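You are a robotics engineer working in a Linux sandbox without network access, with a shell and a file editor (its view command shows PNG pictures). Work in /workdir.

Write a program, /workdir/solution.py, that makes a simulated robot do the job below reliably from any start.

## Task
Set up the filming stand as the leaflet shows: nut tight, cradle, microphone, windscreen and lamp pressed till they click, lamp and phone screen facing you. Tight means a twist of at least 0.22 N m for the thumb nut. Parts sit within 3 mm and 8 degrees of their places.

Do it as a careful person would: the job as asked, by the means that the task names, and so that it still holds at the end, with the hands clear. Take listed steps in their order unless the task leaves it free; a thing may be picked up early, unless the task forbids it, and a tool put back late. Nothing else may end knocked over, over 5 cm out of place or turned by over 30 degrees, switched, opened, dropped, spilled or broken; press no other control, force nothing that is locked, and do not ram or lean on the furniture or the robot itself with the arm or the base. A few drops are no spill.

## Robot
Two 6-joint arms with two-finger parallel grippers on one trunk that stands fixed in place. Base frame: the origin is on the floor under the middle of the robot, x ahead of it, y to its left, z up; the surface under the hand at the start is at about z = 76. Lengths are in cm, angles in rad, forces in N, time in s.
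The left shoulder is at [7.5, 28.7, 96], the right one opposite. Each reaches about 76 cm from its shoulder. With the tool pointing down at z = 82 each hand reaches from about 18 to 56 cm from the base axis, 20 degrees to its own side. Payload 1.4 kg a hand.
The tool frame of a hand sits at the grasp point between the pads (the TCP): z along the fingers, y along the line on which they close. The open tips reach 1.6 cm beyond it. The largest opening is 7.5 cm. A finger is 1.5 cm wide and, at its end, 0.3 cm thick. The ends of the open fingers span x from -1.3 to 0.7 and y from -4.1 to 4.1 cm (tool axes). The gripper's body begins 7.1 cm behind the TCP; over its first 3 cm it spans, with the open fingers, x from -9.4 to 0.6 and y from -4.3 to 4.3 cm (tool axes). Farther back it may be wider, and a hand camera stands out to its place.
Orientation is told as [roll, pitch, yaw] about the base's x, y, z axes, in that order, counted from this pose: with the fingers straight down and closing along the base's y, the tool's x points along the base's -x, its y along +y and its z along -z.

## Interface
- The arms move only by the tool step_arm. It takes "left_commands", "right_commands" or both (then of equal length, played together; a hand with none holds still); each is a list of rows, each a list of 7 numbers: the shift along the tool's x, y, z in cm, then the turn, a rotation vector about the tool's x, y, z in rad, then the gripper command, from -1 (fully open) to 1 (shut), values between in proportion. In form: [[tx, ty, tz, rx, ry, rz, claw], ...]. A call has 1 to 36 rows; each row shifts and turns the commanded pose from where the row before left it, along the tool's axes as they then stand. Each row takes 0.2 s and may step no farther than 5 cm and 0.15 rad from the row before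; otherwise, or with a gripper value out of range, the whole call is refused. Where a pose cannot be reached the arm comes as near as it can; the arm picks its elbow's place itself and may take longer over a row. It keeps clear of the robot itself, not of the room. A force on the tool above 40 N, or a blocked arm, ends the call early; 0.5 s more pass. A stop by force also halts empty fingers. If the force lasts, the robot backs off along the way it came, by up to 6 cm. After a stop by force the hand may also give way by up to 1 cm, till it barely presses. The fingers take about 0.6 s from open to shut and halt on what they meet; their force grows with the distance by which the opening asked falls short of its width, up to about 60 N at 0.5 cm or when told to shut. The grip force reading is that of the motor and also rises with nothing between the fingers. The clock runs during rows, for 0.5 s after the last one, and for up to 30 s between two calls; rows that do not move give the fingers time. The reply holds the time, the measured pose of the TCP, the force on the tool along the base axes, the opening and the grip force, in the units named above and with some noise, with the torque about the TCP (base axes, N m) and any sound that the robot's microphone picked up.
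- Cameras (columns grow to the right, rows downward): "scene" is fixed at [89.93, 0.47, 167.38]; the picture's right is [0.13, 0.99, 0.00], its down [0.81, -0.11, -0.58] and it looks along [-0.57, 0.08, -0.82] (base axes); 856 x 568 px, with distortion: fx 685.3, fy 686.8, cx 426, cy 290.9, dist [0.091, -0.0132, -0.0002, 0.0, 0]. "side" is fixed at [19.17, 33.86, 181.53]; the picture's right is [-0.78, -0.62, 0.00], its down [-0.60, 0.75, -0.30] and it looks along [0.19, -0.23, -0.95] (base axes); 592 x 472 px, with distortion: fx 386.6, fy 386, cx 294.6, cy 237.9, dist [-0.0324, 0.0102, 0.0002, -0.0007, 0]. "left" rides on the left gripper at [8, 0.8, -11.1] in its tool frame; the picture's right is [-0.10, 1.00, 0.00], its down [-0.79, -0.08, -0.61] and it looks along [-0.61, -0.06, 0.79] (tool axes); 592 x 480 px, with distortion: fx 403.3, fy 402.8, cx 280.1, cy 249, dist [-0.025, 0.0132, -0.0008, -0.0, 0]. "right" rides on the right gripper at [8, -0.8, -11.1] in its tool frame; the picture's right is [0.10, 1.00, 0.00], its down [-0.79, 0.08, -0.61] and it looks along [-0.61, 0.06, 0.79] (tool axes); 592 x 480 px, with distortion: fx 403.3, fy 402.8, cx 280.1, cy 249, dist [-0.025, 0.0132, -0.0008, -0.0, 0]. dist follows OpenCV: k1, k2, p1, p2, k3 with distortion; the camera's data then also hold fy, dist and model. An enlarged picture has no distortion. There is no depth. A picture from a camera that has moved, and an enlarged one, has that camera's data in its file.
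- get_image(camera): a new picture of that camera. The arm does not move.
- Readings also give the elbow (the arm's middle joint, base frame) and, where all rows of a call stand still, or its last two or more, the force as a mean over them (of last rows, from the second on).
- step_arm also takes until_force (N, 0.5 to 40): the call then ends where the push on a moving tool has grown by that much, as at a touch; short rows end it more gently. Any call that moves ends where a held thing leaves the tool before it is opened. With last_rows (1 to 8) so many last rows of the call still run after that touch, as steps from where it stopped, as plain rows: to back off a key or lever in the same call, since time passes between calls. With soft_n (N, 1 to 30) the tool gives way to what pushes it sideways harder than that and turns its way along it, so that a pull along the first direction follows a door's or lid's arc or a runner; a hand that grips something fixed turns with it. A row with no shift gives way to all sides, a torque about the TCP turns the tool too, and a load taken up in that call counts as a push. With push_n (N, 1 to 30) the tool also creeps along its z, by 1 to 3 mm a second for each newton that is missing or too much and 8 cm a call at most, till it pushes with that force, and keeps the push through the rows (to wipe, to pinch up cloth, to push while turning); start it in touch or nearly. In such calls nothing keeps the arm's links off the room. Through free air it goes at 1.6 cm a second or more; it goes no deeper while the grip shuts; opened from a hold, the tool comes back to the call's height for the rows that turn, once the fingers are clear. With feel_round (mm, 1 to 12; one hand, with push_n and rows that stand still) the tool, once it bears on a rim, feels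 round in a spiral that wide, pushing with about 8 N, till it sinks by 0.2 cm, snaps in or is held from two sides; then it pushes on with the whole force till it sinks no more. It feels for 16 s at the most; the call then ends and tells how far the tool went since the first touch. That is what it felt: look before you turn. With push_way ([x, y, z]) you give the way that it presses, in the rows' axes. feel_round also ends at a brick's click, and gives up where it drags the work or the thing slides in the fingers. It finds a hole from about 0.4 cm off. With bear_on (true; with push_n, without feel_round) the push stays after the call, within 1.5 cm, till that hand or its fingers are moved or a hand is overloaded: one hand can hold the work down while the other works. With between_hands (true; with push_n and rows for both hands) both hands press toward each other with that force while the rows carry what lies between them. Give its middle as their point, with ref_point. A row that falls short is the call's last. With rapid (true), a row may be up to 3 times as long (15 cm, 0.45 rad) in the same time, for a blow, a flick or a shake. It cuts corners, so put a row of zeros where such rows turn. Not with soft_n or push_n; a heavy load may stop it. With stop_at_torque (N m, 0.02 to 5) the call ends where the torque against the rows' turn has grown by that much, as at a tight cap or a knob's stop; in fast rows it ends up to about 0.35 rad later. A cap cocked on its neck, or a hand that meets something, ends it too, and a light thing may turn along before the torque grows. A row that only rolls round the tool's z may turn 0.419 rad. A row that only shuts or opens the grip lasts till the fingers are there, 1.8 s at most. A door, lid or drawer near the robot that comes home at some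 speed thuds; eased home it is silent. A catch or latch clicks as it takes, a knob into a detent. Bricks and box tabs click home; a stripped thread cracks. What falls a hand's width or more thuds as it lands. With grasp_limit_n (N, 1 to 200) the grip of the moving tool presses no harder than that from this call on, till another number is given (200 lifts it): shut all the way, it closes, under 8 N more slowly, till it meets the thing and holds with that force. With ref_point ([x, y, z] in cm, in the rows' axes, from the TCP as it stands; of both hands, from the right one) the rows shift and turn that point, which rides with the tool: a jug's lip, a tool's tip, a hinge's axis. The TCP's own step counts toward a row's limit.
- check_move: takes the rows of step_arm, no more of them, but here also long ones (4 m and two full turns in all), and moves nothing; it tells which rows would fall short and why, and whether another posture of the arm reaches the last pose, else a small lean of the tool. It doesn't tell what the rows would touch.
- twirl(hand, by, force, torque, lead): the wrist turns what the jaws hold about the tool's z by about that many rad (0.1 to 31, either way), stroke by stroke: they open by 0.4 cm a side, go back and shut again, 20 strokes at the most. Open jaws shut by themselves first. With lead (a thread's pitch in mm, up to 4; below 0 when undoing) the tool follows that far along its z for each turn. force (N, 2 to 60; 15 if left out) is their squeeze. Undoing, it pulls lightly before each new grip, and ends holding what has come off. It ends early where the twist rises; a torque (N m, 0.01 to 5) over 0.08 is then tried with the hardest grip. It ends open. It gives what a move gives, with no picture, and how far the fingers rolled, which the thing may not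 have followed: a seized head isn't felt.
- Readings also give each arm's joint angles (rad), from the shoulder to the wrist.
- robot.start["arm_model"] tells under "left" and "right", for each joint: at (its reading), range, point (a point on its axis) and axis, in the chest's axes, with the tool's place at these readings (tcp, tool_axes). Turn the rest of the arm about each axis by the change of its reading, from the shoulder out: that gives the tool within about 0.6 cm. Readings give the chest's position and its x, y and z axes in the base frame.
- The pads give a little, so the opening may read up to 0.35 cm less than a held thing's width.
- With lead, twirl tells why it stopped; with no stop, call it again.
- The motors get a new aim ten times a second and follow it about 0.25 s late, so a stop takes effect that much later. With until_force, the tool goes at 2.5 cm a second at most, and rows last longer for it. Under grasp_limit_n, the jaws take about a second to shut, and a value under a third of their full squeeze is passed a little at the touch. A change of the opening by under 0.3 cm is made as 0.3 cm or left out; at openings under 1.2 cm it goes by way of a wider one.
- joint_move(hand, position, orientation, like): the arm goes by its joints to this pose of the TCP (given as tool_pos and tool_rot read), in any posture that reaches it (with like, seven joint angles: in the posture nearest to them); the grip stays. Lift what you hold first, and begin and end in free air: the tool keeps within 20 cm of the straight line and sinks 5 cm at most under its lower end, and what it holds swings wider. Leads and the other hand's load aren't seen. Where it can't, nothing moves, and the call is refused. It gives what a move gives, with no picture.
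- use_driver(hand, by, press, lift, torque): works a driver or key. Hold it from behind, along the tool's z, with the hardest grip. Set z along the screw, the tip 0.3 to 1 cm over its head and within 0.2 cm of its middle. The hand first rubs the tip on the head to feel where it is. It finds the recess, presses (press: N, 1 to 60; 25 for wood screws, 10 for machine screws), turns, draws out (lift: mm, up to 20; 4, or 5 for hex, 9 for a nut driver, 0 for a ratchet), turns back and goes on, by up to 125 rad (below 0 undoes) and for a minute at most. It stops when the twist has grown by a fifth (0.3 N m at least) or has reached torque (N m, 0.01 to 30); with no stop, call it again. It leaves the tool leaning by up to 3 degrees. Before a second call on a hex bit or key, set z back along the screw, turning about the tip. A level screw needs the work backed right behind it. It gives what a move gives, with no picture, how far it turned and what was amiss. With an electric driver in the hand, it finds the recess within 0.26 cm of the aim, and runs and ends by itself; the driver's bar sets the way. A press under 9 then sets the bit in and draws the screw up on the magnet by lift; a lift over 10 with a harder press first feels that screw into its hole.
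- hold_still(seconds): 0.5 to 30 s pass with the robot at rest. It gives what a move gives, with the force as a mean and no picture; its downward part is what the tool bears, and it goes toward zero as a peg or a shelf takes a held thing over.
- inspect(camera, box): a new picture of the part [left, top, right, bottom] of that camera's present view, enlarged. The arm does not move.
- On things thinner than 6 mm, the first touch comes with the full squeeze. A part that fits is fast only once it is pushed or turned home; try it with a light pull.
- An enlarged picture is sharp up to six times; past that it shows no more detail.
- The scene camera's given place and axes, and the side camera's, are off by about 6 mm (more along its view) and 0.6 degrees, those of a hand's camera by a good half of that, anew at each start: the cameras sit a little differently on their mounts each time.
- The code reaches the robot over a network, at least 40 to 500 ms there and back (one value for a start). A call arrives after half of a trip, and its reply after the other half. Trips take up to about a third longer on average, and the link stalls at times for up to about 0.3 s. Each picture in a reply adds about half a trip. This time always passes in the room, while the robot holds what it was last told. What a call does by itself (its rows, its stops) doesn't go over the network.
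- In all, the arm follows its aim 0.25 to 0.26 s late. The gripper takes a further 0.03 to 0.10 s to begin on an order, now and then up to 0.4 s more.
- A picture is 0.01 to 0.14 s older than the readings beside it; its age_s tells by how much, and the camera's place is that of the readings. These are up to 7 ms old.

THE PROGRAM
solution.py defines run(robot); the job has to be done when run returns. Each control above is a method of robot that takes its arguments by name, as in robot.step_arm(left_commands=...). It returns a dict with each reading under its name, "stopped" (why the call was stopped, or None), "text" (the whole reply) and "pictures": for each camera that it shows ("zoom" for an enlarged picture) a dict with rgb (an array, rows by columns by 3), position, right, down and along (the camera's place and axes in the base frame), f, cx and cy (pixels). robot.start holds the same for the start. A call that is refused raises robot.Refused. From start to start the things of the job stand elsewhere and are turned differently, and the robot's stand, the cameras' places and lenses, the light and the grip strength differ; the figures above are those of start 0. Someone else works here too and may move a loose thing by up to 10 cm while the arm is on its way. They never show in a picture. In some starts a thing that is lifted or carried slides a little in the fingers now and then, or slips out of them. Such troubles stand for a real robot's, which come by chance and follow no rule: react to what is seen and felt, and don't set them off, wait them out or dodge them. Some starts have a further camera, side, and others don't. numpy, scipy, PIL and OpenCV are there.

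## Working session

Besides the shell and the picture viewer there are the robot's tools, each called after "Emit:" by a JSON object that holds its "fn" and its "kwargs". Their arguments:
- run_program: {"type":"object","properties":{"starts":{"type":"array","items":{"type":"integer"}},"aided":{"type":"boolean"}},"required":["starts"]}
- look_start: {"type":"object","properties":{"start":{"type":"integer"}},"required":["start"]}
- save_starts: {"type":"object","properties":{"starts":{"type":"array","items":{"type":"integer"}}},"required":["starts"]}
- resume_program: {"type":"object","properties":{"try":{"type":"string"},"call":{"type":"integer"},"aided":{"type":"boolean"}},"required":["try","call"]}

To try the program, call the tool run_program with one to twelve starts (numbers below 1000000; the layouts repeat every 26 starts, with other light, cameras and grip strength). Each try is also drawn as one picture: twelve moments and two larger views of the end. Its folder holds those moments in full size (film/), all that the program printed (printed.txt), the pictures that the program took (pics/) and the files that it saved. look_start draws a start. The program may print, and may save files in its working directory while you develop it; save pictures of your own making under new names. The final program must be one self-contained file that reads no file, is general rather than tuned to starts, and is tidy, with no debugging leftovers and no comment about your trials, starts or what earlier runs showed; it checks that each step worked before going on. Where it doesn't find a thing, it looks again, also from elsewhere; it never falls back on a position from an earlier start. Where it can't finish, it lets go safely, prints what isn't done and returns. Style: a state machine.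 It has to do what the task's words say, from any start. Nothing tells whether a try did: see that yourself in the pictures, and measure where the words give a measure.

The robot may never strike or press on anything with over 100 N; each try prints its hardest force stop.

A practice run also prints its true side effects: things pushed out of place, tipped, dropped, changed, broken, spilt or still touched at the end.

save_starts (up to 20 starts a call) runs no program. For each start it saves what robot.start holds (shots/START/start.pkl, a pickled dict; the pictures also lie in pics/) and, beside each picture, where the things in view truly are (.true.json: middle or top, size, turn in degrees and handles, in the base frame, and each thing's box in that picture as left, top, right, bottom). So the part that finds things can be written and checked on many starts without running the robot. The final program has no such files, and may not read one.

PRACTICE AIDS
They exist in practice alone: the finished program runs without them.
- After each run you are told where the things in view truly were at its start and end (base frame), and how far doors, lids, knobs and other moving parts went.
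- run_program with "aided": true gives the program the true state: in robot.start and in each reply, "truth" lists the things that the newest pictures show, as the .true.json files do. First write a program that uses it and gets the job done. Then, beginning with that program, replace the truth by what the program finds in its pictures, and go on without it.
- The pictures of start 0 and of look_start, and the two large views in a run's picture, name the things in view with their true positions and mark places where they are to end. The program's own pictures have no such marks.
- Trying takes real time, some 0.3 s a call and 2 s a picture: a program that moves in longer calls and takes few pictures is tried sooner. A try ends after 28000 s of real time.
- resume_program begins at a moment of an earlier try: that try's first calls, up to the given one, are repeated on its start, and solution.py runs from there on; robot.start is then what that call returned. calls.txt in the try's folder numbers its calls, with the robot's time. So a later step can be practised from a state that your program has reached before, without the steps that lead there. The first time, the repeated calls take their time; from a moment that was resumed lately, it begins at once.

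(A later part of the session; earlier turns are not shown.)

View /workdir/v/m.png

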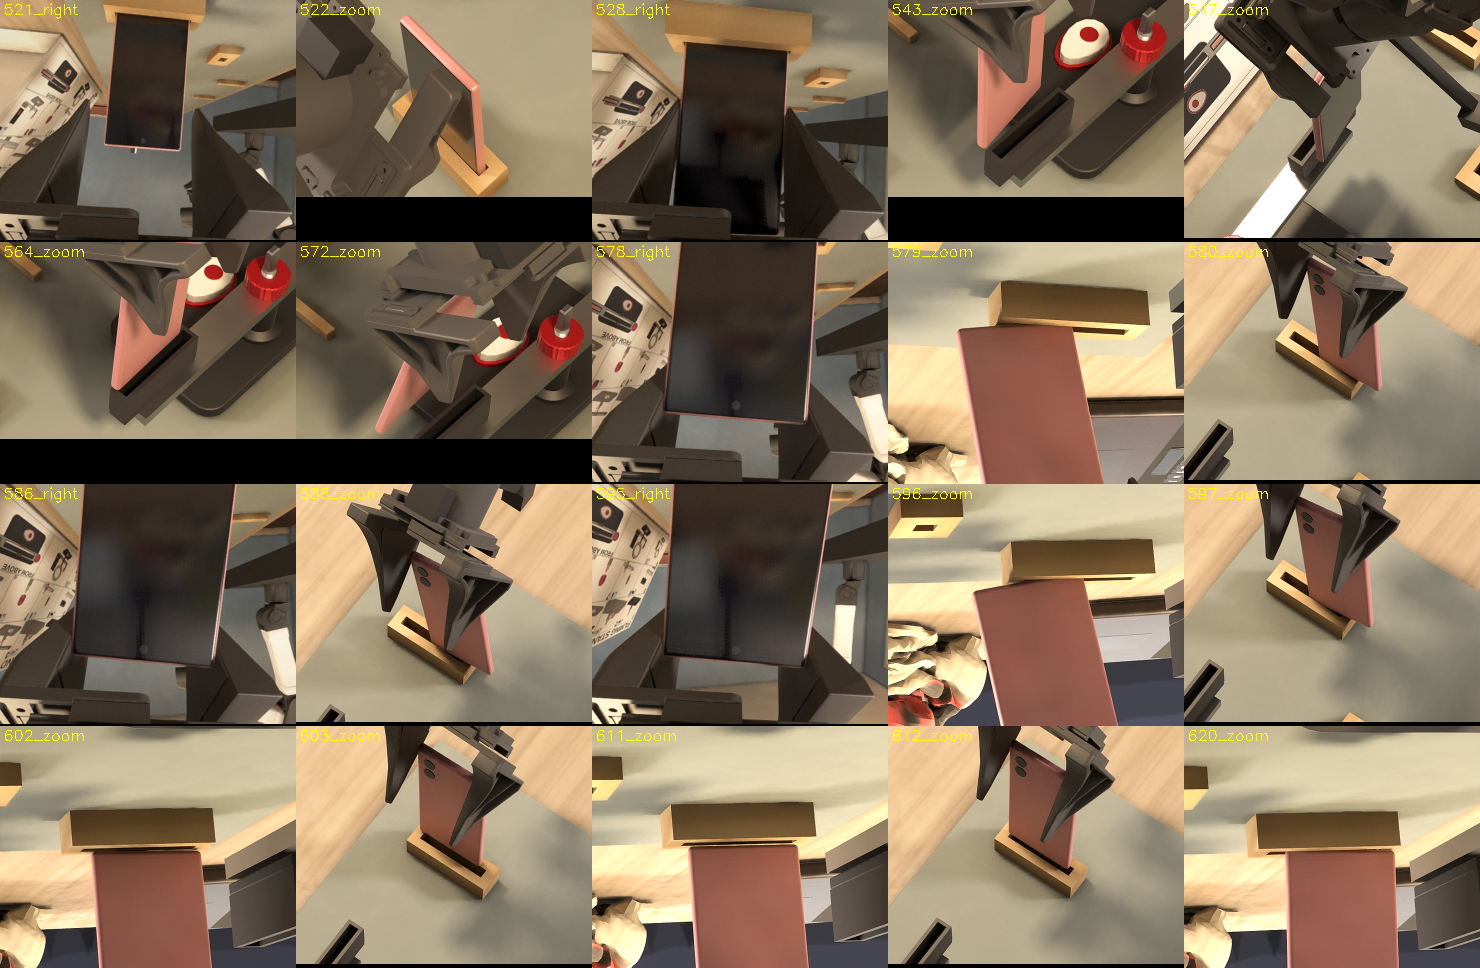

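```bash
cd /workdir && cp -r src src_bak15 && ls && wc -l src/*.py && cat build.sh mk.sh
```

```text
__pycache__
armdata.pkl
bench.py
build.sh
cad.json
cad0.py
cadfit.py
camfix.pkl
cases.txt
clicks.py
dev.py
ed.py
exp.py
finger.npy
lagfit.py
lags.py
lg.sh
mk.sh
mont.py
off.py
old
par.sh
pb.sh
pic.py
pics
refit.py
runs
shots
solution.py
src
src_bak10
src_bak11
src_bak12
src_bak13
src_bak14
src_bak15
src_bak5
src_bak6
src_bak7
src_bak8
src_bak9
start0
t1.py
t10.py
t11.py
t12.py
t13.py
t14.py
t15.py
t16.py
t17.py
t18.py
t19.py
t2.py
t20.py
t21.py
t22.py
t23.py
t24.py
t25.py
t26.py
t27.py
t28.py
t29.py
t3.py
t30.py
t31.py
t32.py
t33.py
t34.py
t35.py
t36.py
t37.py
t38.py
t39.py
t4.py
t40.py
t41.py
t42.py
t43.py
t44.py
t45.py
t5.py
t6.py
t7.py
t8.py
t9.py
tools.py
v
   194 src/arm.py
   108 src/belief.py
   118 src/grasp.py
    46 src/hand.py
    22 src/head.py
   619 src/job.py
   149 src/kin.py
    90 src/parts.py
   315 src/plan.py
   206 src/search.py
   173 src/shape.py
   263 src/vision.py
   190 src/world.py
  2493 total
#!/bin/bash
# build.sh [extra files] -> solution.py
cd /workdir; F=""; for f in head kin shape parts hand grasp belief vision arm world plan search job; do [ -f src/$f.py ] && F="$F src/$f.py"; done; cat $F "$@" > solution.py; python3 -m py_compile solution.py
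#!/bin/bash
# mk.sh "python cfg statements" [extra files]
cd /workdir; echo "$1" > v/cfg.py; shift; ./build.sh dev.py v/cfg.py "$@"
```

```bash
cd /workdir && cat src/head.py src/job.py
```

```text
"""Sets up the filming stand with two soft arms.

Every thing, camera and arm has a pose in one shared estimate (Belief), which is corrected by fitting the
things' edges to pictures (Fit). Arm drives a hand to a true pose against its joints' friction, Route picks
grasps and ways, and Job is the state machine that works through the leaflet. Lengths are in cm.
"""
import contextlib
import copy
import functools
import itertools
import math
import re
from collections import Counter, namedtuple

import cv2
import numpy as np
from scipy.spatial import ConvexHull, cKDTree
from scipy.spatial.transform import Rotation

HANDS = ('left', 'right')
X, Y, Z = np.eye(3)
TOOL_DOWN = np.diag([-1.0, 1.0, -1.0])


# ---------------------------------------------------------------- the job

STILL = (0.02, 0.4)  # doubts (cm, degrees) of any part, then of a resting one and of a held one, ever wider
RESTING = [([0.25, 0.25, 0.04], [1, 1, 4]), ([0.9, 0.9, 0.2], [6, 6, 14]), (0.6, [20, 20, 10])]
HELD = [(0.12, 2.5), (0.45, 10), (0.8, [10, 30, 10])]
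PITCH, TIGHT = 0.175, 0.38  # the nut's thread, and the twist (N m, with the wrist's friction) at which it is left
DRAG = 0.45  # degrees by which the nut's last twist takes the bar along
LOOKOUTS = [(20, 36, 101, -12, 15), (26, 12, 99, -15, 5), (30, 42, 101, 5, 5)]  # place, heading and lean of the left hand


def wiggle(width=0.35):
    """Small shifts and turns that wind out from a pose and back."""
    phase = np.linspace(0, math.pi, 1 + int(58 * width))[1:]
    swell, angle = np.sin(phase), 14.3 * width * phase
    return pose(width * np.c_[swell * np.cos(angle), swell * np.sin(angle), 0 * swell]) @ turn(Z, 2.5 * swell * np.sin(1.4 * angle))


def is_near(T, planned):
    return length(T[:3, 3] - planned[:3, 3]) < 0.8 and angle_between(T, planned) < 6


def aside(step):
    """The step that puts a part out of the way instead: into its holder, or else on a free place of the board."""
    return step._replace(on='board', seat=HOLDERS.get(step.part), turns=1, entry=step.lift - 1.0, snug=0.0, fasten=None)


class Job:
    """The state machine: each state does its work, checks it and returns the next state."""

    def __init__(self, robot):
        self.world = World(robot)
        self.todo, self.abandoned, self.grasps = list(STEPS), [], {}
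        self.checks, self.fresh_starts, self.squarings = 3, 6, 3  # how many of each are left
        self.shaded = []  # the steps whose parts have to make way before the bar goes on
        self.fastened, self.shunned = set(), {step.part: [] for step in STEPS}
        self.begin_step()

    def run(self, state):
        while state:
            try:
                state = state()
            except (Setback, self.world.robot.Refused) as trouble:
                print(f'{self.step.part if self.todo else "at the end"}: {trouble}')
                self.setbacks += 1
                state = self.recover if self.setbacks < 12 and self.todo else self.finish if self.setbacks < 15 else None
        left = [step.part for step in self.todo + self.abandoned if step.on != 'board']
        print('Not done: ' + ', '.join(left) if left else 'The stand is set up.')

    def begin_step(self):
        self.move, self.picked_at, self.setbacks, self.plans, self.surprises = None, [], 0, 0, 0
        self.world.sounds.clear()

    def next_step(self):
        self.todo.pop(0)
        self.begin_step()
        return self.plan if self.todo else self.finish if self.abandoned else self.check

    @property
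    def step(self):
        return self.todo[0]

    @property
    def thing(self):
        return self.world.things[self.step.part]

    def bearer(self, step):
        return self.world.things.get(step.on, self.world.board)

    def seats(self, step):
        """The poses in which a part is home, its face toward the robot."""
        if step.seat is None:
            return resting_places(self.world, self.world.things[step.part])
        seat = self.bearer(step).T @ step.seat
        return seat @ turn(Z, 180 * (seat[0, 0] < 0) + np.arange(step.turns) * 360 / step.turns)

    def above(self, height, like=None):
        """The pose this far over the seat that is turned most like the part."""
        seats = self.seats(self.step)
        return seats[angle_between(seats, self.thing.T if like is None else like).argmin()] @ pose(height * Z)

    def offset(self):
        return apply(inv(self.above(0)), self.thing.position)

    def is_in(self, height, least=0.2):
        """Whether the part stands on its seat's axis, no higher than this; the deeper the seat, the more may it seem off."""
        step, (x, y, z) = self.step, self.offset()
        within, tilt = max(least, min((step.entry - step.snug) / 2, 0.5)), angle_between(self.above(0), self.thing.T)
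        return math.hypot(x, y) < within and -0.5 < z < height + within and tilt < step.sway + 180 / step.turns * (step.turns > 2)

    def has_clicked(self):
        """Whether the part was heard to click while it was at its seat."""
        return self.step.fasten == 'press' and self.world.sounds['click'] > 0 and length(self.offset()) < 3

    def is_caught(self):
        """Whether the part has clicked, and any catch that popped open meanwhile, its own or its bearer's, has taken again."""
        return self.has_clicked() and self.world.sounds['click'] > self.world.sounds['pop']

    def is_laid_in(self):
        """Whether a part that needs no fastening is down in its seat."""
        return not self.step.fasten and self.step.seat is not None and self.is_in(0.1, 0.25)

    def is_done(self):
        """Whether the part has been left in its place, and upright; one that was fastened cannot be just a little off."""
        thing = self.thing
        if self.world.holder(thing):
            return False
        if self.step.fasten:
            return thing in self.fastened and length(self.offset()) < 3
        return self.is_laid_in() and thing.shape.middle[2] * length((thing.T - self.above(0))[:3, 2]) < max(0.22, 0.08 * self.setbacks)

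    # -------- moves that several states share

    def go(self, arm, T):
        goal = arm.joints_for(T)
        if arm.sweep(goal - arm.q) > 0.5:
            arm.travel(free_way(self.world, arm, goal))

    def park(self, arm, place=LOOKOUTS[0]):
        x, y, z, heading, lean = place
        T = tool_pose([x, y * arm.sign, z], heading * arm.sign, lean)
        if length(arm.hand.position - T[:3, 3]) > 4:
            self.go(arm, T)

    def watch(self, arm):
        """Has the free hand look at the part's seat from the side."""
        arm.grip(OPEN)
        self.go(arm, lookout(self.world, arm, apply(self.above(self.step.entry), lathe([(1.8, -1), (1.8, 1)], 8).reshape(-1, 3))))
        self.world.look([arm.side], without=self.thing)

    def vantage(self, arm, T, load=None):
        """The pose near a given one from which the hand has the most room to come or go."""
        poses = np.array([raised(backed(T, 0 if load else back), up) for back, up in ((2, 2), (0, 3), (3, 0), (1, 1), (0, 1.5), (0, 0))])
        q = arm.joints_for(poses)
        room = arm.room(q, arm.width, self.world.obstacles([load]), 2.0)
        return poses[np.argmax(room - np.arange(len(poses)) * 0.15 - 20 * np.maximum(0.06 - arm.chain.margin(q), 0))]

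    def sight(self, arm, doubts, others=0, at_seat=False):
        """Measures the part anew, with this hand's camera and so many others."""
        world, thing = self.world, self.thing
        point, holder = thing.position if at_seat else apply(thing.T, thing.shape.middle), world.holder(thing)
        views = world.look([arm.side] + world.watchers(thing, point, arm.side)[:others], point, 5.5, thing)
        quality, turned = world.measure(thing, views, doubts, holder.hand.T if holder else None)
        if turned:
            raise Setback('it lies the other way round')
        if quality < 0.35 and others < 3:
            self.sight(arm, doubts + (HELD if holder else RESTING)[1:], 3, at_seat)
        elif quality < 0.35 and world.shown(thing, views) > 0.3:
            if not holder:
                world.distrust(thing)
            raise Setback('it does not show where it was')

    def reach_for(self, arm, grasp):
        """Brings the open fingers round the part; tells whether it lay as it was thought to."""
        thing = self.thing
        doubts = HELD if self.world.holder(thing) else RESTING[:1] if thing.name in HOLDERS and not self.setbacks else RESTING
        planned, narrow = thing.T @ grasp.T, grasp.width + PLAY > OPEN
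        within = 0.07 / np.maximum(np.abs(planned[:3, 1]), 0.35) if narrow else 0.2
        arm.grip(grasp.width + PLAY)
        self.go(arm, self.vantage(arm, backed(planned, grasp.depth)))
        self.sight(arm, doubts, 1)
        for back in (grasp.depth - 0.7, 0):
            target = thing.T @ grasp.T
            if not is_near(target, planned):
                self.surprises += 1
                if self.surprises % 3 == 0:
                    raise Setback('the looks do not agree on where it is')
                self.back_off(arm, 1.0)
                return False
            if narrow and not back:
                arm.settle(backed(target, grasp.depth - 1.0), within=within, degrees=2)
            arm.settle(backed(target, back), within=0.2, degrees=2, tries=2)
            if not back and length(arm.hand.position - (thing.T @ grasp.T)[:3, 3]) > 1.0:
                raise Setback('the fingers are held up')
            self.sight(arm, [STILL, doubts[0]], min(self.surprises, 2))
        arm.settle(thing.T @ grasp.T, within=0.15, degrees=2, tries=3)
        return True

    def hold(self, arm, grasp):
        """Shuts the fingers on the part, checks that they have it and takes its weight."""
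        thing, giver = self.thing, self.world.holder(self.thing)
        arm.grip(0, self.step.squeeze)
        if not max(grasp.width - 1.5, 0.3) < arm.width < grasp.width + 0.35:
            raise Setback('the fingers missed it')
        thing.put(arm.hand, thing.T).loosen(*HELD[0], arm.hand.T)
        if giver:
            giver.take_weight(0, apply(thing.T, thing.shape.middle))
        arm.take_weight(self.step.weight, apply(thing.T, thing.shape.middle))

    def draw(self, arm, least):
        """Lifts the held part clear of where it was, and wiggles it if it sticks."""
        world, thing, start, lifts = self.world, self.thing, self.thing.T, least + np.linspace(0, 1.5, 6)
        q = arm.joints_for(raised(arm.hand.T, lifts))
        room = arm.room(q, arm.width, world.obstacles([thing]), 1.5, thing)
        lift = lifts[np.argmax(room + 0.02 * lifts - 20 * np.maximum(0.06 - arm.chain.margin(q), 0))]
        for force in (0, 0, 2, 4, 0):
            if force:
                self.bear(arm, -force, raised(start, thing.position[2] - start[2, 3]) @ wiggle())
            arm.follow(arm.line(raised(start, lift) @ inv(thing.value), 0.4))
            if thing.position[2] - start[2, 3] > lift - 0.9:
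                return
        raise Setback('it is stuck')

    def let_go(self, arm, grasp, parent, play=PLAY):
        """Lets the part rest, opens the fingers and backs away."""
        arm.take_weight(0, apply(self.thing.T, self.thing.shape.middle))
        self.thing.put(parent, self.thing.T)
        arm.grip(grasp.width + play)
        self.back_off(arm, grasp.depth)

    def back_off(self, arm, depth):
        out = backed(arm.hand.T, depth)
        path = np.vstack([arm.line(out, 0.8), arm.joints_for(self.vantage(arm, out))])
        free = (arm.chain.margin(path) > 0.02) & (arm.room(path, arm.width, [self.world.trunk], 1.0) > -0.2)
        arm.follow(path[np.r_[True, np.logical_and.accumulate(free[1:])]])

    def escape(self, arm):
        """Takes an empty hand out of a tight place, on the straight way that leaves it the most room."""
        back = -arm.hand.T[:3, 2]
        ways = unit([back, back + Z, Z, Z + X, 0 * Z])
        paths = arm.joints_for(pose(ways[:, None] * np.linspace(0.7, 3.5, 5)[:, None]) @ arm.hand.T)
        room = np.array([arm.room(q, arm.width, self.world.obstacles(), 2.5) - 5 * (arm.chain.margin(q) < 0.02) for q in paths])
        arm.follow(paths[np.argmax(room.min(1) + room.mean(1) / 2 + ways @ back)])

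    def draw_clear(self, arm):
        """Makes sure that the held part is free of all else."""
        thing, lifts = self.thing, np.arange(0, 8, 0.5)
        lift = lifts[np.argmax(clearance([(thing.shape, raised(thing.T, lifts), 0.0)], self.world.obstacles([thing]), 1.0) > 0.2)]
        if lift:
            self.draw(arm, lift + 1)

    def carry(self, arm, T):
        """Takes the held part to a pose, or to somewhat above it."""
        self.draw_clear(arm)
        self.park(arm.partner)
        self.go(arm, self.vantage(arm, T @ inv(self.thing.value), self.thing))

    def steer(self, arm, T, **limits):
        """Brings the held part to a pose nearby."""
        start = arm.hand.T
        if length(T[:2, 3] - self.thing.position[:2]) > 4 or angle_between(T, self.thing.T) > 25:
            raise Setback('it has shifted in the fingers')
        arm.settle(T @ inv(self.thing.value), self.thing.position, **limits)
        if length(T[:3, 3] - self.thing.position) > 1.5:
            arm.follow(arm.line(start, 0.7), 0)
            raise Setback('something is in its way')

    def bear(self, arm, force, poses):
        """Presses the held part down while it is led through these poses."""
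        arm.follow(arm.joints_for(poses @ inv(self.thing.value)), arm.winding(-force * Z, self.thing.position))

    def sink(self, arm, floor, width):
        """Lowers the held part toward a height over its seat, and wiggles it where it sticks."""
        for _ in range(8):
            aim = max(self.offset()[2] - 1.5, floor - 0.2)
            arm.follow(arm.line(self.above(aim) @ inv(self.thing.value), 0.25), 0)
            stuck = self.offset()[2]
            if stuck > aim + 0.35 or aim < floor:
                for force in (2.0, 4.0):
                    if self.offset()[2] > max(floor + 0.08, stuck - 0.3):
                        self.bear(arm, force, self.above(self.offset()[2]) @ wiggle(width))
                if self.offset()[2] > stuck - 0.3 or self.offset()[2] < floor + 0.15:
                    break
        if arm.load.any():
            self.bear(arm, 0.5, np.array([self.above(self.offset()[2])] * 2))

    def snug(self, arm, room):
        """Twists the nut with a firm grip, by so many degrees at most; tells whether it bore the twist that makes it tight."""
        arm.grip(0, 45)
        axis, gripped, twists, turned = pose(self.thing.position), arm.hand.T, [0.0], 0.0
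        while len(twists) < 20 and turned > -room and np.mean(twists[-2:]) < TIGHT:
            wound = arm.winding(np.zeros(3), axis[:3, 3], -min(25 + 8 * len(twists), 52) * Z)
            arm.follow(arm.joints_for(axis @ turn(Z, turned - np.array([0.6, 1.2])) @ inv(axis) @ gripped), wound)
            turned = math.degrees(rotvec(arm.hand.T[:3, :3] @ gripped[:3, :3].T)[2])
< truncated lines 298-330 >
            self.park(arm)
        Search(world, [world.things[name] for name in LOOSE]).run()
        shadow = cKDTree(bar_shadow(world))
        gaps = {thing.name: shadow.query(apply(thing.T, thing.shape.cloud)[:, :2])[0].min() for thing in world.known()}
        self.shaded = [step for step in STEPS[2:6] if gaps.get(step.part, NEVER) < 2.5]
        return self.plan

    def plan(self):
        world, step, thing = self.world, self.step, self.thing
        self.plans += 1
        if self.plans > 40:
            return self.finish
        if thing in world.missing:
            return self.search
        if self.is_done():
            return self.next_step()
        self.fastened.discard(thing)
        if step.fasten == 'tighten' and self.is_in(step.snug) and not world.holder(thing):
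            return self.tighten
        if step is STEPS[1] and self.shaded:
            self.todo.insert(0, aside(self.shaded.pop()))
            return self.plan
        if thing.name not in self.grasps:
            self.grasps[thing.name] = usable_grasps(thing, world.arms['left'])
        seats = raised(self.seats(step), step.snug * (step.fasten == 'tighten'))
        for slack in (0, 0.3, 0.6) if world.holder(thing) or self.setbacks % 5 < 4 else [0]:
            grasps = [grasp._replace(slack=grasp.slack + slack) for grasp in self.grasps[thing.name]]
            self.move = Route(world, step, grasps, seats, self.shunned[step.part]).solve()
            if self.move and not world.holder(thing):
                return self.pick
            if self.move:
                return self.hand_over if self.move.aloft else self.set_down if self.move.onward or step.seat is None else self.seat
        if world.holder(thing):
            raise Setback('no hold takes it to its place')
        return self.next_step() if step.seat is None else self.make_room

    def make_room(self):
        """For a part that no hold can take: looks for it anew, then shoves it, or takes the loose bar from over the nut."""
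        world, step, thing = self.world, self.step, self.thing
        if (world.distrusted[thing] or self.setbacks > 3) and length(self.offset()) > 4:
            self.move = roomiest_shove(world, thing)
            if step.fasten == 'tighten' and self.offset()[2] < -2 and self.fresh_starts and (self.setbacks > 5 or not self.move):
                self.fresh_starts -= 1
                self.todo[1:1] = [aside(STEPS[1]), aside(step), STEPS[1], step]
                return self.next_step()
            if self.move:
                return self.shove
        world.distrust(thing)
        raise Setback('no hold can take it')

    def search(self):
        world, thing = self.world, self.thing
        trail, hints = [*self.picked_at, thing.T], [self.above(0), self.above(self.step.snug)]
        for place in np.roll(LOOKOUTS, -len(world.distrusted[thing]), 0):
            for arm in world.arms.values():
                self.park(arm, place)
                arm.grip(OPEN)
            world.adopt(world.trials(world.board, world.known(), [world.take('scene')], [(0, 0), ([2, 2, 0], [0, 0, 3])]))
            Search(world, [thing], trail, hints).run()
            if thing not in world.missing:
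                return self.plan
        self.setbacks += 3
        raise Setback('it is not in sight')

    def shove(self):
        (arm, touch), thing = self.move.hold, self.thing
        planned, shift = thing.T @ touch.T, self.move.goal @ inv(thing.T)
        self.park(arm.partner)
        arm.grip(0, 20)
        self.go(arm, backed(planned, 3.0))
        self.sight(arm, RESTING, 1)
        if is_near(thing.T @ touch.T, planned):
            arm.settle(thing.T @ touch.T, within=0.15, degrees=3, tries=2)
            arm.follow(arm.line(shift @ thing.T @ touch.T, 0.3), 0)
            arm.follow(arm.line(backed(arm.hand.T, 3.0)))
        self.world.missing.add(thing)
        self.setbacks += 1
        return self.plan

    def pick(self):
        arm, grasp = self.move.hold
        self.park(arm.partner)
        if not self.reach_for(arm, grasp):
            return self.plan
        self.picked_at = [self.thing.T]
        self.hold(arm, grasp)
        if self.step.fasten == 'press' and self.is_in(self.step.snug):
            return self.press
        if self.is_laid_in():
            return self.straighten
        self.draw(arm, self.step.lift)
        self.sight(arm, HELD, 1)
        return self.plan

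    def hand_over(self):
        (giver, given), (taker, taken) = self.move.hold, self.move.onward.hold
        self.draw_clear(giver)
        self.park(taker)
        self.go(giver, self.move.goal @ inv(self.thing.value))
        if not self.reach_for(taker, taken):
            return self.plan
        self.hold(taker, taken)
        giver.grip(given.width + PLAY)
        self.back_off(giver, given.depth)
        self.sight(taker, HELD, 1)
        return self.plan

    def set_down(self):
        (arm, grasp), goal = self.move.hold, self.move.goal
        self.carry(arm, raised(goal, 1.5))
        self.sight(arm, HELD)
        self.steer(arm, raised(goal, 0.6), within=0.2, tries=2)
        arm.follow(arm.line(raised(goal, -0.1) @ inv(self.thing.value), 0.25), 0)
        self.let_go(arm, grasp, self.world.board)
        self.world.rest(self.thing, goal)
        self.sight(arm, RESTING)
        return self.plan if self.move.onward else self.next_step()

    def seat(self):
        step, arm, height = self.step, self.move.hold.arm, self.step.entry
        self.unsettle()
        self.carry(arm, self.above(height + 1.0, self.move.goal))
        self.world.sounds.clear()
        blind = not arm.lens.shows(self.above(0)[None, :3, 3])[0]
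        for attempt in range(5):
            if attempt == (0 if blind or self.setbacks else 1):
                self.watch(arm.partner)
            if not attempt:
                self.sight(arm, HELD, 1 + blind, True)
            self.steer(arm, self.above(height + 0.3), tries=3)
            self.sight(arm, [STILL, *HELD], 2, True)
            self.steer(arm, self.above(height + 0.25), tries=2)
            if length(self.offset()[:2]) < 0.4:
                self.sink(arm, step.snug, 0.35 if attempt < 3 else 0.6)
                if self.offset()[2] > step.snug + 0.2:
                    self.unsettle()
                self.sight(arm, [(0.05, 1.0), *HELD[1:]], 2, True)
            if self.is_in(step.snug + (0 if step.fasten else 0.05 * attempt)) or self.has_clicked():
                return getattr(self, step.fasten or 'release')
            height = min(self.offset()[2], step.entry)
            if length(self.offset()[:2]) > 0.45:
                height = step.entry
                arm.follow(arm.line(raised(arm.hand.T, max(height + 0.7 - self.offset()[2], 0.3)), 0.4))
        raise Setback('it does not go into its place')

    def straighten(self):
        arm = self.move.hold.arm
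        self.sight(arm, HELD, 1, True)
        self.steer(arm, self.above(0.1), degrees=0.8)
        return self.release

    def press(self):
        """Pushes ever harder till a click is heard; no catch stays open under the full push."""
        thing, arm, sounds = self.thing, self.move.hold.arm, self.world.sounds
        home, newton = arm.joints_for(raised(arm.hand.T, -self.offset()[2])), arm.winding(-Z, thing.position)
        force, most, clicks = 3, min(FIRM, arm.MOST_WOUND / np.abs(newton).max()), sounds['click']
        while sounds['click'] == clicks and not self.is_caught() and force < most and self.offset()[2] > -2.5:
            force = min(force + 3, most)
            if 1.6 * force > self.step.squeeze:
                arm.grip(0, 1.6 * force)
            arm.follow([home] * 3, np.outer(force - np.arange(3)[::-1], newton))
        arm.follow([home] * 6, np.outer(np.linspace(force, 1, 7)[1:], newton))
        if not self.has_clicked():
            self.sight(arm, HELD, 1, True)
            raise Setback('it did not click')
        if force == most:
            sounds['pop'] = 0
        return self.release

    def tighten(self):
        """Runs the nut down with a grip so light that the fingers slip once it bears on the bar."""
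        world, nut, bar, foot = self.world, self.thing, self.world.things['bar'], self.world.things['foot']
        if world.holder(nut):
            self.let_go(*self.move.hold, foot)
        hold, angles = widest_stroke(world, nut)
        (arm, grasp), turns = hold, turn(Z, np.linspace(angles[0], angles[-1], 2 + int(np.ptp(angles) / 7)))
        self.move, middle = Move(hold, nut.T, False, None), len(turns) // 2
        stroke = lambda: pose(nut.position) @ turns @ grasp.T
        self.park(arm.partner)
        nut.put(foot, pose(nut.position) @ turns[middle])
        if not self.reach_for(arm, grasp):
            raise Setback('it is not on its thread')
        lead = PITCH * np.ptp(angles) / 360

        def swing_back(to, height):
            """Turns the open hand back, raised so that no fingertip catches the bar."""
            poses = stroke()[to:max(angle_between(stroke(), arm.hand.T).argmin(), to) + 1][::-1]
            arm.follow(arm.joints_for(np.array([*raised(poses, 0.45), raised(poses[-1], height)])))

        twist = 0.0
        for count in range(int(1.6 / lead)):
            if count and (count % 5 == 0 or self.offset()[2] < 0.12):
                bar.loosen(0.03, [3, 0.5, 1], foot.T @ STEPS[1].seat)
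                self.sight(arm, [([0.03, 0.03, 0.15], 0.5)], 1)
            if self.offset()[2] < (0.15 if twist > 0.16 or count % 5 == 0 else 0.03):
                arm.settle(stroke()[middle], within=0.15, degrees=2, tries=3)
                if self.snug(arm, np.ptp(angles) / 2):
                    self.mount(STEPS[1], [0.3, 0.3, 1.5])
                    return self.release
                arm.grip(grasp.width + 1.1)
            swing_back(0, 0.0)
            arm.grip(0, 9)
            arm.follow(arm.joints_for(raised(stroke(), -0.1)), 0)
            twist = arm.torque[2]
            nut.put(foot, raised(nut.T, -min(lead, max(self.offset()[2], 0))))
            arm.grip(grasp.width + 1.1)
            swing_back(middle, 0.45)
        raise Setback('it does not run down its thread')

    def release(self):
        (arm, grasp), step = self.move.hold, self.step
        self.let_go(arm, grasp, self.bearer(step), 0.8)
        if self.is_caught() or step.fasten == 'tighten':
            self.fastened.add(self.thing)
        self.unsettle()
        self.mount(step, [0.5, 0.5, 2] if step.fasten else [step.sway / 2, 2, 2])
        self.sight(arm, [(0.05, 0.5)] + [(0.5, 10)] * (self.thing not in self.fastened), 1, True)
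        if not self.is_done():
            raise Setback('it did not stay in its place')
        return self.square if step.fasten == 'tighten' else self.next_step()

    def square(self):
        """Turns the bar within the play of its key till it runs along the foot; the nut is then tightened anew."""
        world, bar = self.world, self.world.things['bar']
        for arm in world.arms.values():
            self.park(arm)
        if not self.squarings or abs(self.skew(world.lenses)) < 0.6:
            return self.next_step()
        self.squarings -= 1
        arm, grasp = end_hold(world, bar)
        arm.grip(grasp.width + PLAY)
        self.go(arm, backed(bar.T @ grasp.T, grasp.depth))
        for back in (2.5, 0):
            amiss = DRAG - self.skew([arm.side])
            arm.settle(backed(bar.T @ grasp.T, back), within=0.15, degrees=2, tries=2)
        self.fastened.discard(self.thing)
        arm.grip(0, 15)
        goal = bar.T @ turn(Z, amiss) @ inv(bar.T) @ arm.hand.T
        way, q, force, left = unit(goal[:3, 3] - arm.hand.position), arm.joints_for(goal), 0.5, abs(amiss)
        while left > 0.15 and force < 7.2:
            arm.follow([q] * 2, arm.winding(force * way, arm.hand.position))
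            left = np.sign(amiss) * (DRAG - self.skew([arm.side]))
            force += np.clip(left, 0.5, 1.5)
        arm.follow([arm.q], 0)
        arm.grip(grasp.width + PLAY)
        self.back_off(arm, grasp.depth)
        return self.tighten

    def check(self):
        """Looks the whole stand over, and takes up again any step that no longer holds."""
        world = self.world
        for arm in world.arms.values():
            self.park(arm)
        self.checks -= 1
        views = world.look(world.lenses, world.things['nut'].position + 3 * Z, 19.0)
        for step in STEPS:
            thing = world.things[step.part]
            if world.measure(thing, views, [(0.05, 1.0), (0.05, 4.0)], thing.T)[0] < 0.3 < world.shown(thing, views):
                world.missing.add(thing)
                self.todo.append(step)
        return self.plan if self.todo and self.checks else None

    def recover(self):
        """Takes stock of what the hands hold, and brings them out of tight places."""
        world, step, thing = self.world, self.step, self.thing
        holder, move = world.holder(thing), self.move
        if self.is_caught():
            self.fastened.add(thing)
        if self.has_clicked() and holder and move:
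            return self.release
        self.move = None
        if holder:
            holder.grip(0, step.squeeze)
        if holder and holder.width < 0.3:
            world.missing.add(thing.put(world.board, thing.T))
            holder.take_weight(0, holder.hand.position)
        elif move:
            self.shunned[step.part].append(move)
        for arm in world.arms.values():
            with contextlib.suppress(Setback):
                if arm is world.holder(thing):
                    self.sight(arm, HELD, 2)
                elif arm.room(arm.q[None], arm.width, world.obstacles(), 2.5)[0] < 2.5:
                    arm.grip(min(max(arm.width, move.hold.grasp.width if move else 0) + 0.8, OPEN))
                    self.escape(arm)
        if world.holder(thing) and self.setbacks % 3 == 2 and step.on != 'board' and self.fresh_starts:
            self.fresh_starts -= 1
            self.todo.insert(0, aside(step))
        return self.plan

    def finish(self):
        """Gives up what is left: puts away what is held, or at least lowers it, and takes the hands away."""
        world = self.world
        holder = self.todo and world.holder(self.thing)
        if holder and not self.abandoned:
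            self.abandoned, self.todo = self.todo, [aside(self.step)]
            self.begin_step()
            return self.plan
        if holder:
            thing, drops = self.thing, np.arange(0, 40, 0.3)
            room = clearance([(thing.shape, raised(thing.T, -drops), 0.0)], world.obstacles([thing]), 0.3)
            with contextlib.suppress(Setback):
                holder.follow(holder.line(raised(holder.hand.T, -drops[np.argmax(room < 0.3)]), 0.5), 0)
            self.let_go(holder, Grasp(None, holder.width, 0), world.board)
        for arm in world.arms.values():
            self.park(arm)


def run(robot):
    job = Job(robot)
    job.run(job.survey)
```

```bash
cd /workdir && cat src/world.py src/belief.py
```

```text
# ---------------------------------------------------------------- the scene

TABLE, BOARD = 76.0, 0.9  # height of the top, and thickness of the board on it
SHAPES = dict(foot=foot_shape, remote=remote_shape, bar=bar_shape, nut=nut_shape, cradle=cradle_shape,
              microphone=microphone_shape, windscreen=windscreen_shape, phone=phone_shape, lamp=lamp_shape)
HOLDERS = dict(foot=pose([5, 0, 0]), bar=pose([-12, 1, 1]), phone=pose([7.5, -32, 0]) @ turn(Z, 90), lamp=pose([7, 30, 1.2]))
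ROUND = ('nut', 'microphone', 'windscreen')
TWINS = dict(  # turns after which a part looks much the same
    cradle=[half_turn(X, 1.58 * Z)], microphone=[half_turn(X, 2.01 * Z)], phone=[half_turn(X, 7.35 * Z)],
    remote=[half_turn(axis, 0.585 * Z) for axis in (Y, Z)], bar=half_turn(np.eye(3), [0, -2, 0.5]))
SWINGS = [*turn(Y, [-35, 35, -70, 70]), *turn(X, [-25, 25])]  # how a part may have turned in the fingers
Trial = namedtuple('Trial', 'merit fit values covariance')


def headings(thing, rest):
    """The turns about the vertical that tell a lying part's poses apart."""
    return turn(Z, np.arange(0, 360, 360 if thing.name in ROUND and rest[2, 2] > 0.9 else 15))


def room_shape():
    """The table and the leaflet, in the board's frame."""
    leaflet = np.array([at_height(rectangle(depth, 42.6) + [x, 0], z) for x, depth, z in ((30, 19.5, -0.9), (33, 1.0, 28))])
    return Shape(4.0).solid(box((-20, 60), (-100, 100), (-5, -BOARD))).solid(leaflet)


class World:
    """The arms, the cameras and the things, as far as they have been seen."""

    def __init__(self, robot):
        self.robot, self.belief, self.sounds, self.rng = robot, Belief(), Counter(), np.random.default_rng(0)
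        self.arms = {side: Arm(robot, self.belief, self.sounds, side) for side in HANDS}
        self.arms['right'].partner, self.arms['left'].partner = self.arms.values()
        self.lenses = {side: arm.lens for side, arm in self.arms.items()}
        self.fixed = [name for name in ('scene', 'side') if name in robot.start['pictures']]
        for name in self.fixed:
            picture = robot.start['pictures'][name]
            camera = Frame(self.belief, name, None, camera_pose(picture))
            self.lenses[name] = Lens(picture, camera.loosen([0.6, 0.6, 1.2], 0.6, camera.T))
        self.board = Frame(self.belief, 'board', None, pose([45, 5, TABLE + BOARD]), board_shape())
        self.room = Frame(self.belief, 'room', self.board, shape=room_shape())
        self.things = {name: Frame(self.belief, name, self.board, HOLDERS.get(name, pose()), make())
                       for name, make in SHAPES.items()}
        self.trunk, self.missing = (trunk_shape(), pose(), 0.0), {self.things[name] for name in RESTS}
        self.first_views, self.distrusted = {}, {thing: [] for thing in self.things.values()}
        self.votes = dict.fromkeys(self.things.values(), math.inf)  # by how much each part's pose is ahead of its twin

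    def known(self):
        return [self.board] + [thing for thing in self.things.values() if thing not in self.missing]

    def holder(self, thing):
        return next((arm for arm in self.arms.values() if thing.parent is arm.hand), None)

    def obstacles(self, without=()):
        return [(thing.shape, thing.T, 0.0) for thing in self.known() + [self.room] if thing not in without] + [self.trunk]

    def solids(self):
        return self.known() + [self.room] + [body for arm in self.arms.values() for body in arm.bodies]

    def take(self, name, point=None, radius=0.0):
        """A new view, enlarged round a point if one is given."""
        lens = self.lenses[name]
        if point is not None:
            middle, depth = lens.project(point)
            half = lens.size * max(1 / 12, radius * lens.f / max(depth, 1) / lens.size[1])
            if half[1] < 0.42 * lens.size[1]:
                middle = np.clip(middle, half, lens.size - half)
                reply = self.robot.inspect(camera=name, box=[int(v) for v in np.r_[middle - half, middle + half]])
                return View(reply['pictures']['zoom'], lens.camera)
        return View(self.robot.get_image(camera=name)['pictures'][name], lens.camera)

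    def fit(self, views, bodies, count=3):
        return Fit(self.belief, views, bodies, self.solids()).solve(count)

    def trials(self, frame, bodies, views, doubts, about=None, turned=np.eye(4)):
        """Fits things with ever wider doubts (cm, degrees) of a frame, till the views bear them out; changes nothing."""
        belief, home, covariance, tried = self.belief, self.belief.values(), self.belief.covariance, []
        for shift, degrees in doubts:
            belief.covariance, frame.value = covariance.copy(), frame.value @ turned
            belief.refresh()
            frame.loosen(shift, degrees, about)
            fit = self.fit(views, bodies)
            tried.append(Trial(fit.quality - 0.05 * len(tried), fit, belief.values(), belief.covariance))
            belief.set(home)
            if fit.quality > 0.62:
                break
        belief.covariance = covariance
        return max(tried, key=lambda trial: trial.merit)

    def adopt(self, trial):
        """Takes up a trial's result if the views bear it out."""
        if trial.fit.quality > 0.3:
            self.belief.covariance = trial.covariance
            self.belief.set(trial.values)
            trial.fit.keep()
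        return trial.fit.quality

    def learn(self, view, bodies):
        """Ties a view to things that it shows; where they fit badly, the hand may be off or the foot pushed."""
        arm, foot = self.arms.get(view.camera.name), self.things['foot']
        doubts = [(0, 0), (0.3, 1.0)] if arm and bodies is not arm.fingers else [(0, 0)]
        best = self.trials(arm.hand if arm else view.camera, bodies, [view], doubts)
        if best.merit < 0.6 and best.fit.share(foot) < 0.45 and best.fit.shares.get(foot, (0, 0))[1] > 25:
            pushed = self.trials(foot, bodies, [view], [([0.8, 0.8, 0], [0, 0, 5])])
            best = pushed if pushed.merit > max(best.merit + 0.08, 0.45) else best
        return self.adopt(best)

    def look(self, cameras, point=None, radius=0.0, without=None):
        """New views, each tied to the things that it shows, but for one that may have moved."""
        views = []
        for name in cameras:
            own = name in self.arms and point is not None and length(self.arms[name].hand.position - point) < 18
            views.append(self.take(name, None if own else point, radius))
            if own:
                self.learn(views[-1], self.arms[name].fingers)
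            self.learn(views[-1], [thing for thing in self.known() if without not in thing.line()])
        return views

    def watchers(self, thing, point, first):
        """The cameras that add the most to a first one's view of a thing round a point, the best first."""
        cloud = apply(thing.T, thing.shape.cloud)
        cloud = cloud[np.argsort(length(cloud - point))[:max(20, (length(cloud - point) < 4).sum())]]
        others, merits = [body for body in self.solids() if body is not thing], {}
        for name, lens in self.lenses.items():
            shown, ray = lens.shows(cloud, others).mean(), point - lens.camera.position
            if name != first and shown > 0.2:
                across = length(np.cross(unit(ray), unit(point - self.lenses[first].camera.position)))
                merits[name] = shown * (0.3 + across) * min(lens.f / length(ray), 8)
        return sorted(merits, key=merits.get, reverse=True)

    def shown(self, thing, views):
        """The largest share of a thing that one of the views should show."""
        others = [body for body in self.solids() if body is not thing]
        return max(view.shows(apply(thing.T, thing.shape.cloud), others).mean() for view in views)

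    def reshape(self, thing):
        """The foam gives in a grip, and springs back."""
        if thing.name == 'windscreen':
            holder = self.holder(thing)
            thing.shape = windscreen_shape(thing.value[1, :3] * (np.clip(0.96 - holder.width / 3.4, 0, 0.5) if holder else 0))

    def measure(self, thing, views, doubts, about=None):
        """Fits a thing anew; gives how well the views bear it out, and whether it turned out to lie end for end."""
        about = pose(apply(thing.T, thing.shape.middle)) if about is None else about
        self.reshape(thing)
        best, turned = self.trials(thing, [thing], views, doubts, about), False
        if self.holder(thing) and len(views) > 1 and best.fit.quality < 0.62:
            shifted = self.trials(thing.parent, [thing], views, [(0.5, 2.0)], about)
            best = shifted if shifted.merit > best.merit + 0.03 else best
            for swing in SWINGS if best.fit.quality < 0.45 else ():
                swung = self.trials(thing, [thing], views, doubts[-1:], about, inv(thing.value) @ swing @ thing.value)
                best = swung if swung.merit > max(best.merit + 0.15, 0.5) else best
        if thing.name in TWINS and self.votes[thing] < 150:
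            twin = max((self.trials(thing, [thing], views, doubts, about, T) for T in TWINS[thing.name]), key=lambda t: t.fit.support(thing))
            votes = self.votes[thing] + best.fit.support(thing) - twin.fit.support(thing)
            turned = votes < -1 and twin.fit.quality > 0.3
            best, self.votes[thing] = (twin, -votes) if turned else (best, max(votes, -1))
        return self.adopt(best), turned

    def find_board(self, views):
        """Searches the table within the arms' reach for the board with the things in its holders."""
        doubts, tried = self.belief.covariance.copy(), []
        for x, y in itertools.product((35, 45, 55), (-9, 0, 9, 18)):
            self.board.put(None, pose([x, y, TABLE + BOARD])).loosen([4, 4, 0.3], [0.1, 0.1, 2])
            fit = self.fit(views[:1], self.known(), 1)
            tried.append((fit.quality, self.board.T))
            fit.drop()
        self.belief.covariance = doubts
        self.board.put(None, max(tried, key=lambda t: t[0])[1]).loosen([1.5, 1.5, 0.3], [0.1, 0.1, 1])
        if self.learn(views[0], self.known()) < 0.3:
            return False
        for view in views[1:]:
            self.learn(view, self.known())
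        for name in HOLDERS:
            self.things[name].loosen([0.06, 0.06, 0.02], [0.3, 0.3, 0.4])
        return True

    def rest(self, thing, T, shift=0.5, degrees=8.0, lean=0.3):
        """Takes a thing to lie about there; a round one on its side is rolled so that its x points down."""
        self.missing.discard(thing)
        if thing.name in ROUND and abs(T[2, 2]) < 0.8:
            T = T @ turn(Z, math.degrees(math.atan2(-T[2, 1], -T[2, 0])))
        about = pose(apply(T, thing.shape.cloud.mean(0)))
        self.reshape(thing.put(self.board, T).loosen([shift, shift, lean / 15], [lean, lean, degrees], about))

    def distrust(self, thing):
        """Takes a thing to be missing, and less likely to be found in the same pose."""
        self.missing.add(thing)
        self.distrusted[thing].append(thing.T)


# ---------------------------------------------------------------- what is known of all poses

class Belief:
    """A tree of frames, with the joint covariance of six error terms for each."""

    def __init__(self):
        self.frames, self.covariance = [], np.zeros((0, 0))

    def add(self, frame):
        self.frames.append(frame)
        self.covariance = np.pad(self.covariance, (0, 6))
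        return slice(len(self.covariance) - 6, len(self.covariance))

    def values(self):
        return [frame.value for frame in self.frames]

    def set(self, values, step=None):
        """Takes up earlier values, changed by a step in the error terms."""
        for frame, value in zip(self.frames, values):
            frame.value = value
            if step is not None and step[frame.slot].any():
                frame.nudge(step[frame.slot])
        self.refresh()

    def refresh(self):
        for frame in sorted(self.frames, key=lambda f: len(f.line())):
            frame.T = frame.local() if frame.parent is None else frame.parent.T @ frame.local()

    def spread(self, frame, other, point):
        """How uncertain a point of one frame is against another frame, along x, y and z."""
        J = np.c_[np.eye(3), -skew(point)] @ (frame.jacobian() - other.jacobian())
        return np.sqrt(np.maximum(np.diag(J @ self.covariance @ J.T), 0))


class Frame:
    """A pose that rides on another; with a shape it is a thing. Its error is a twist in its parent's axes."""

    def __init__(self, belief, name, parent=None, value=np.eye(4), shape=None, blur=-0.04):
        self.belief, self.name, self.parent, self.value, self.shape, self.blur = belief, name, parent, value, shape, blur
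        self.slot = belief.add(self)
        self.T = self.basis() @ self.local()

    @property
    def position(self):
        return self.T[:3, 3]

    def basis(self):
        return np.eye(4) if self.parent is None else self.parent.T

    def line(self):
        """This frame and all that it rides on."""
        return [self] + (self.parent.line() if self.parent else [])

    def local(self):
        return self.value

    def nudge(self, step):
        self.value = screw(step) @ self.value

    def twists(self):
        return adjoint(self.basis())

    def jacobian(self):
        """Its twist in the base frame for each of the belief's error terms."""
        J = np.zeros((6, len(self.belief.covariance)))
        for frame in self.line():
            J[:, frame.slot] = frame.twists()
        return J

    def loosen(self, shift, degrees, about=None):
        """Adds doubt, along and about the axes of a pose (by default the base's axes at its own place)."""
        spreads = np.r_[np.broadcast_to(shift, 3), np.radians(np.broadcast_to(degrees, 3))]
        A = adjoint(inv(self.basis()) @ (pose(self.position) if about is None else about)) * spreads
        self.belief.covariance[self.slot, self.slot] += A @ A.T
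        return self

    def fade(self, keep):
        """Keeps only this share of its error's ties to the rest."""
        self.belief.covariance[self.slot] *= keep
        self.belief.covariance[:, self.slot] *= keep

    def put(self, parent, T):
        """Sets it at a pose in the base frame, riding on a parent and free of doubt."""
        self.parent = parent
        self.value = inv(self.basis()) @ T
        self.fade(0)
        self.belief.refresh()
        return self


class Flange(Frame):
    """Where the joints put the tool; its value is what each joint is off from its reading."""

    def __init__(self, belief, parent, chain, doubt):
        self.chain, self.reading = chain, chain.zero
        super().__init__(belief, 'flange', parent, np.zeros(6))
        belief.covariance[self.slot, self.slot] = np.diag(np.radians(doubt) ** 2)

    def local(self):
        return self.chain.forward(self.reading + self.value)

    def nudge(self, step):
        self.value = self.value + step

    def twists(self):
        return adjoint(self.basis()) @ self.chain.twists(self.reading + self.value)
```

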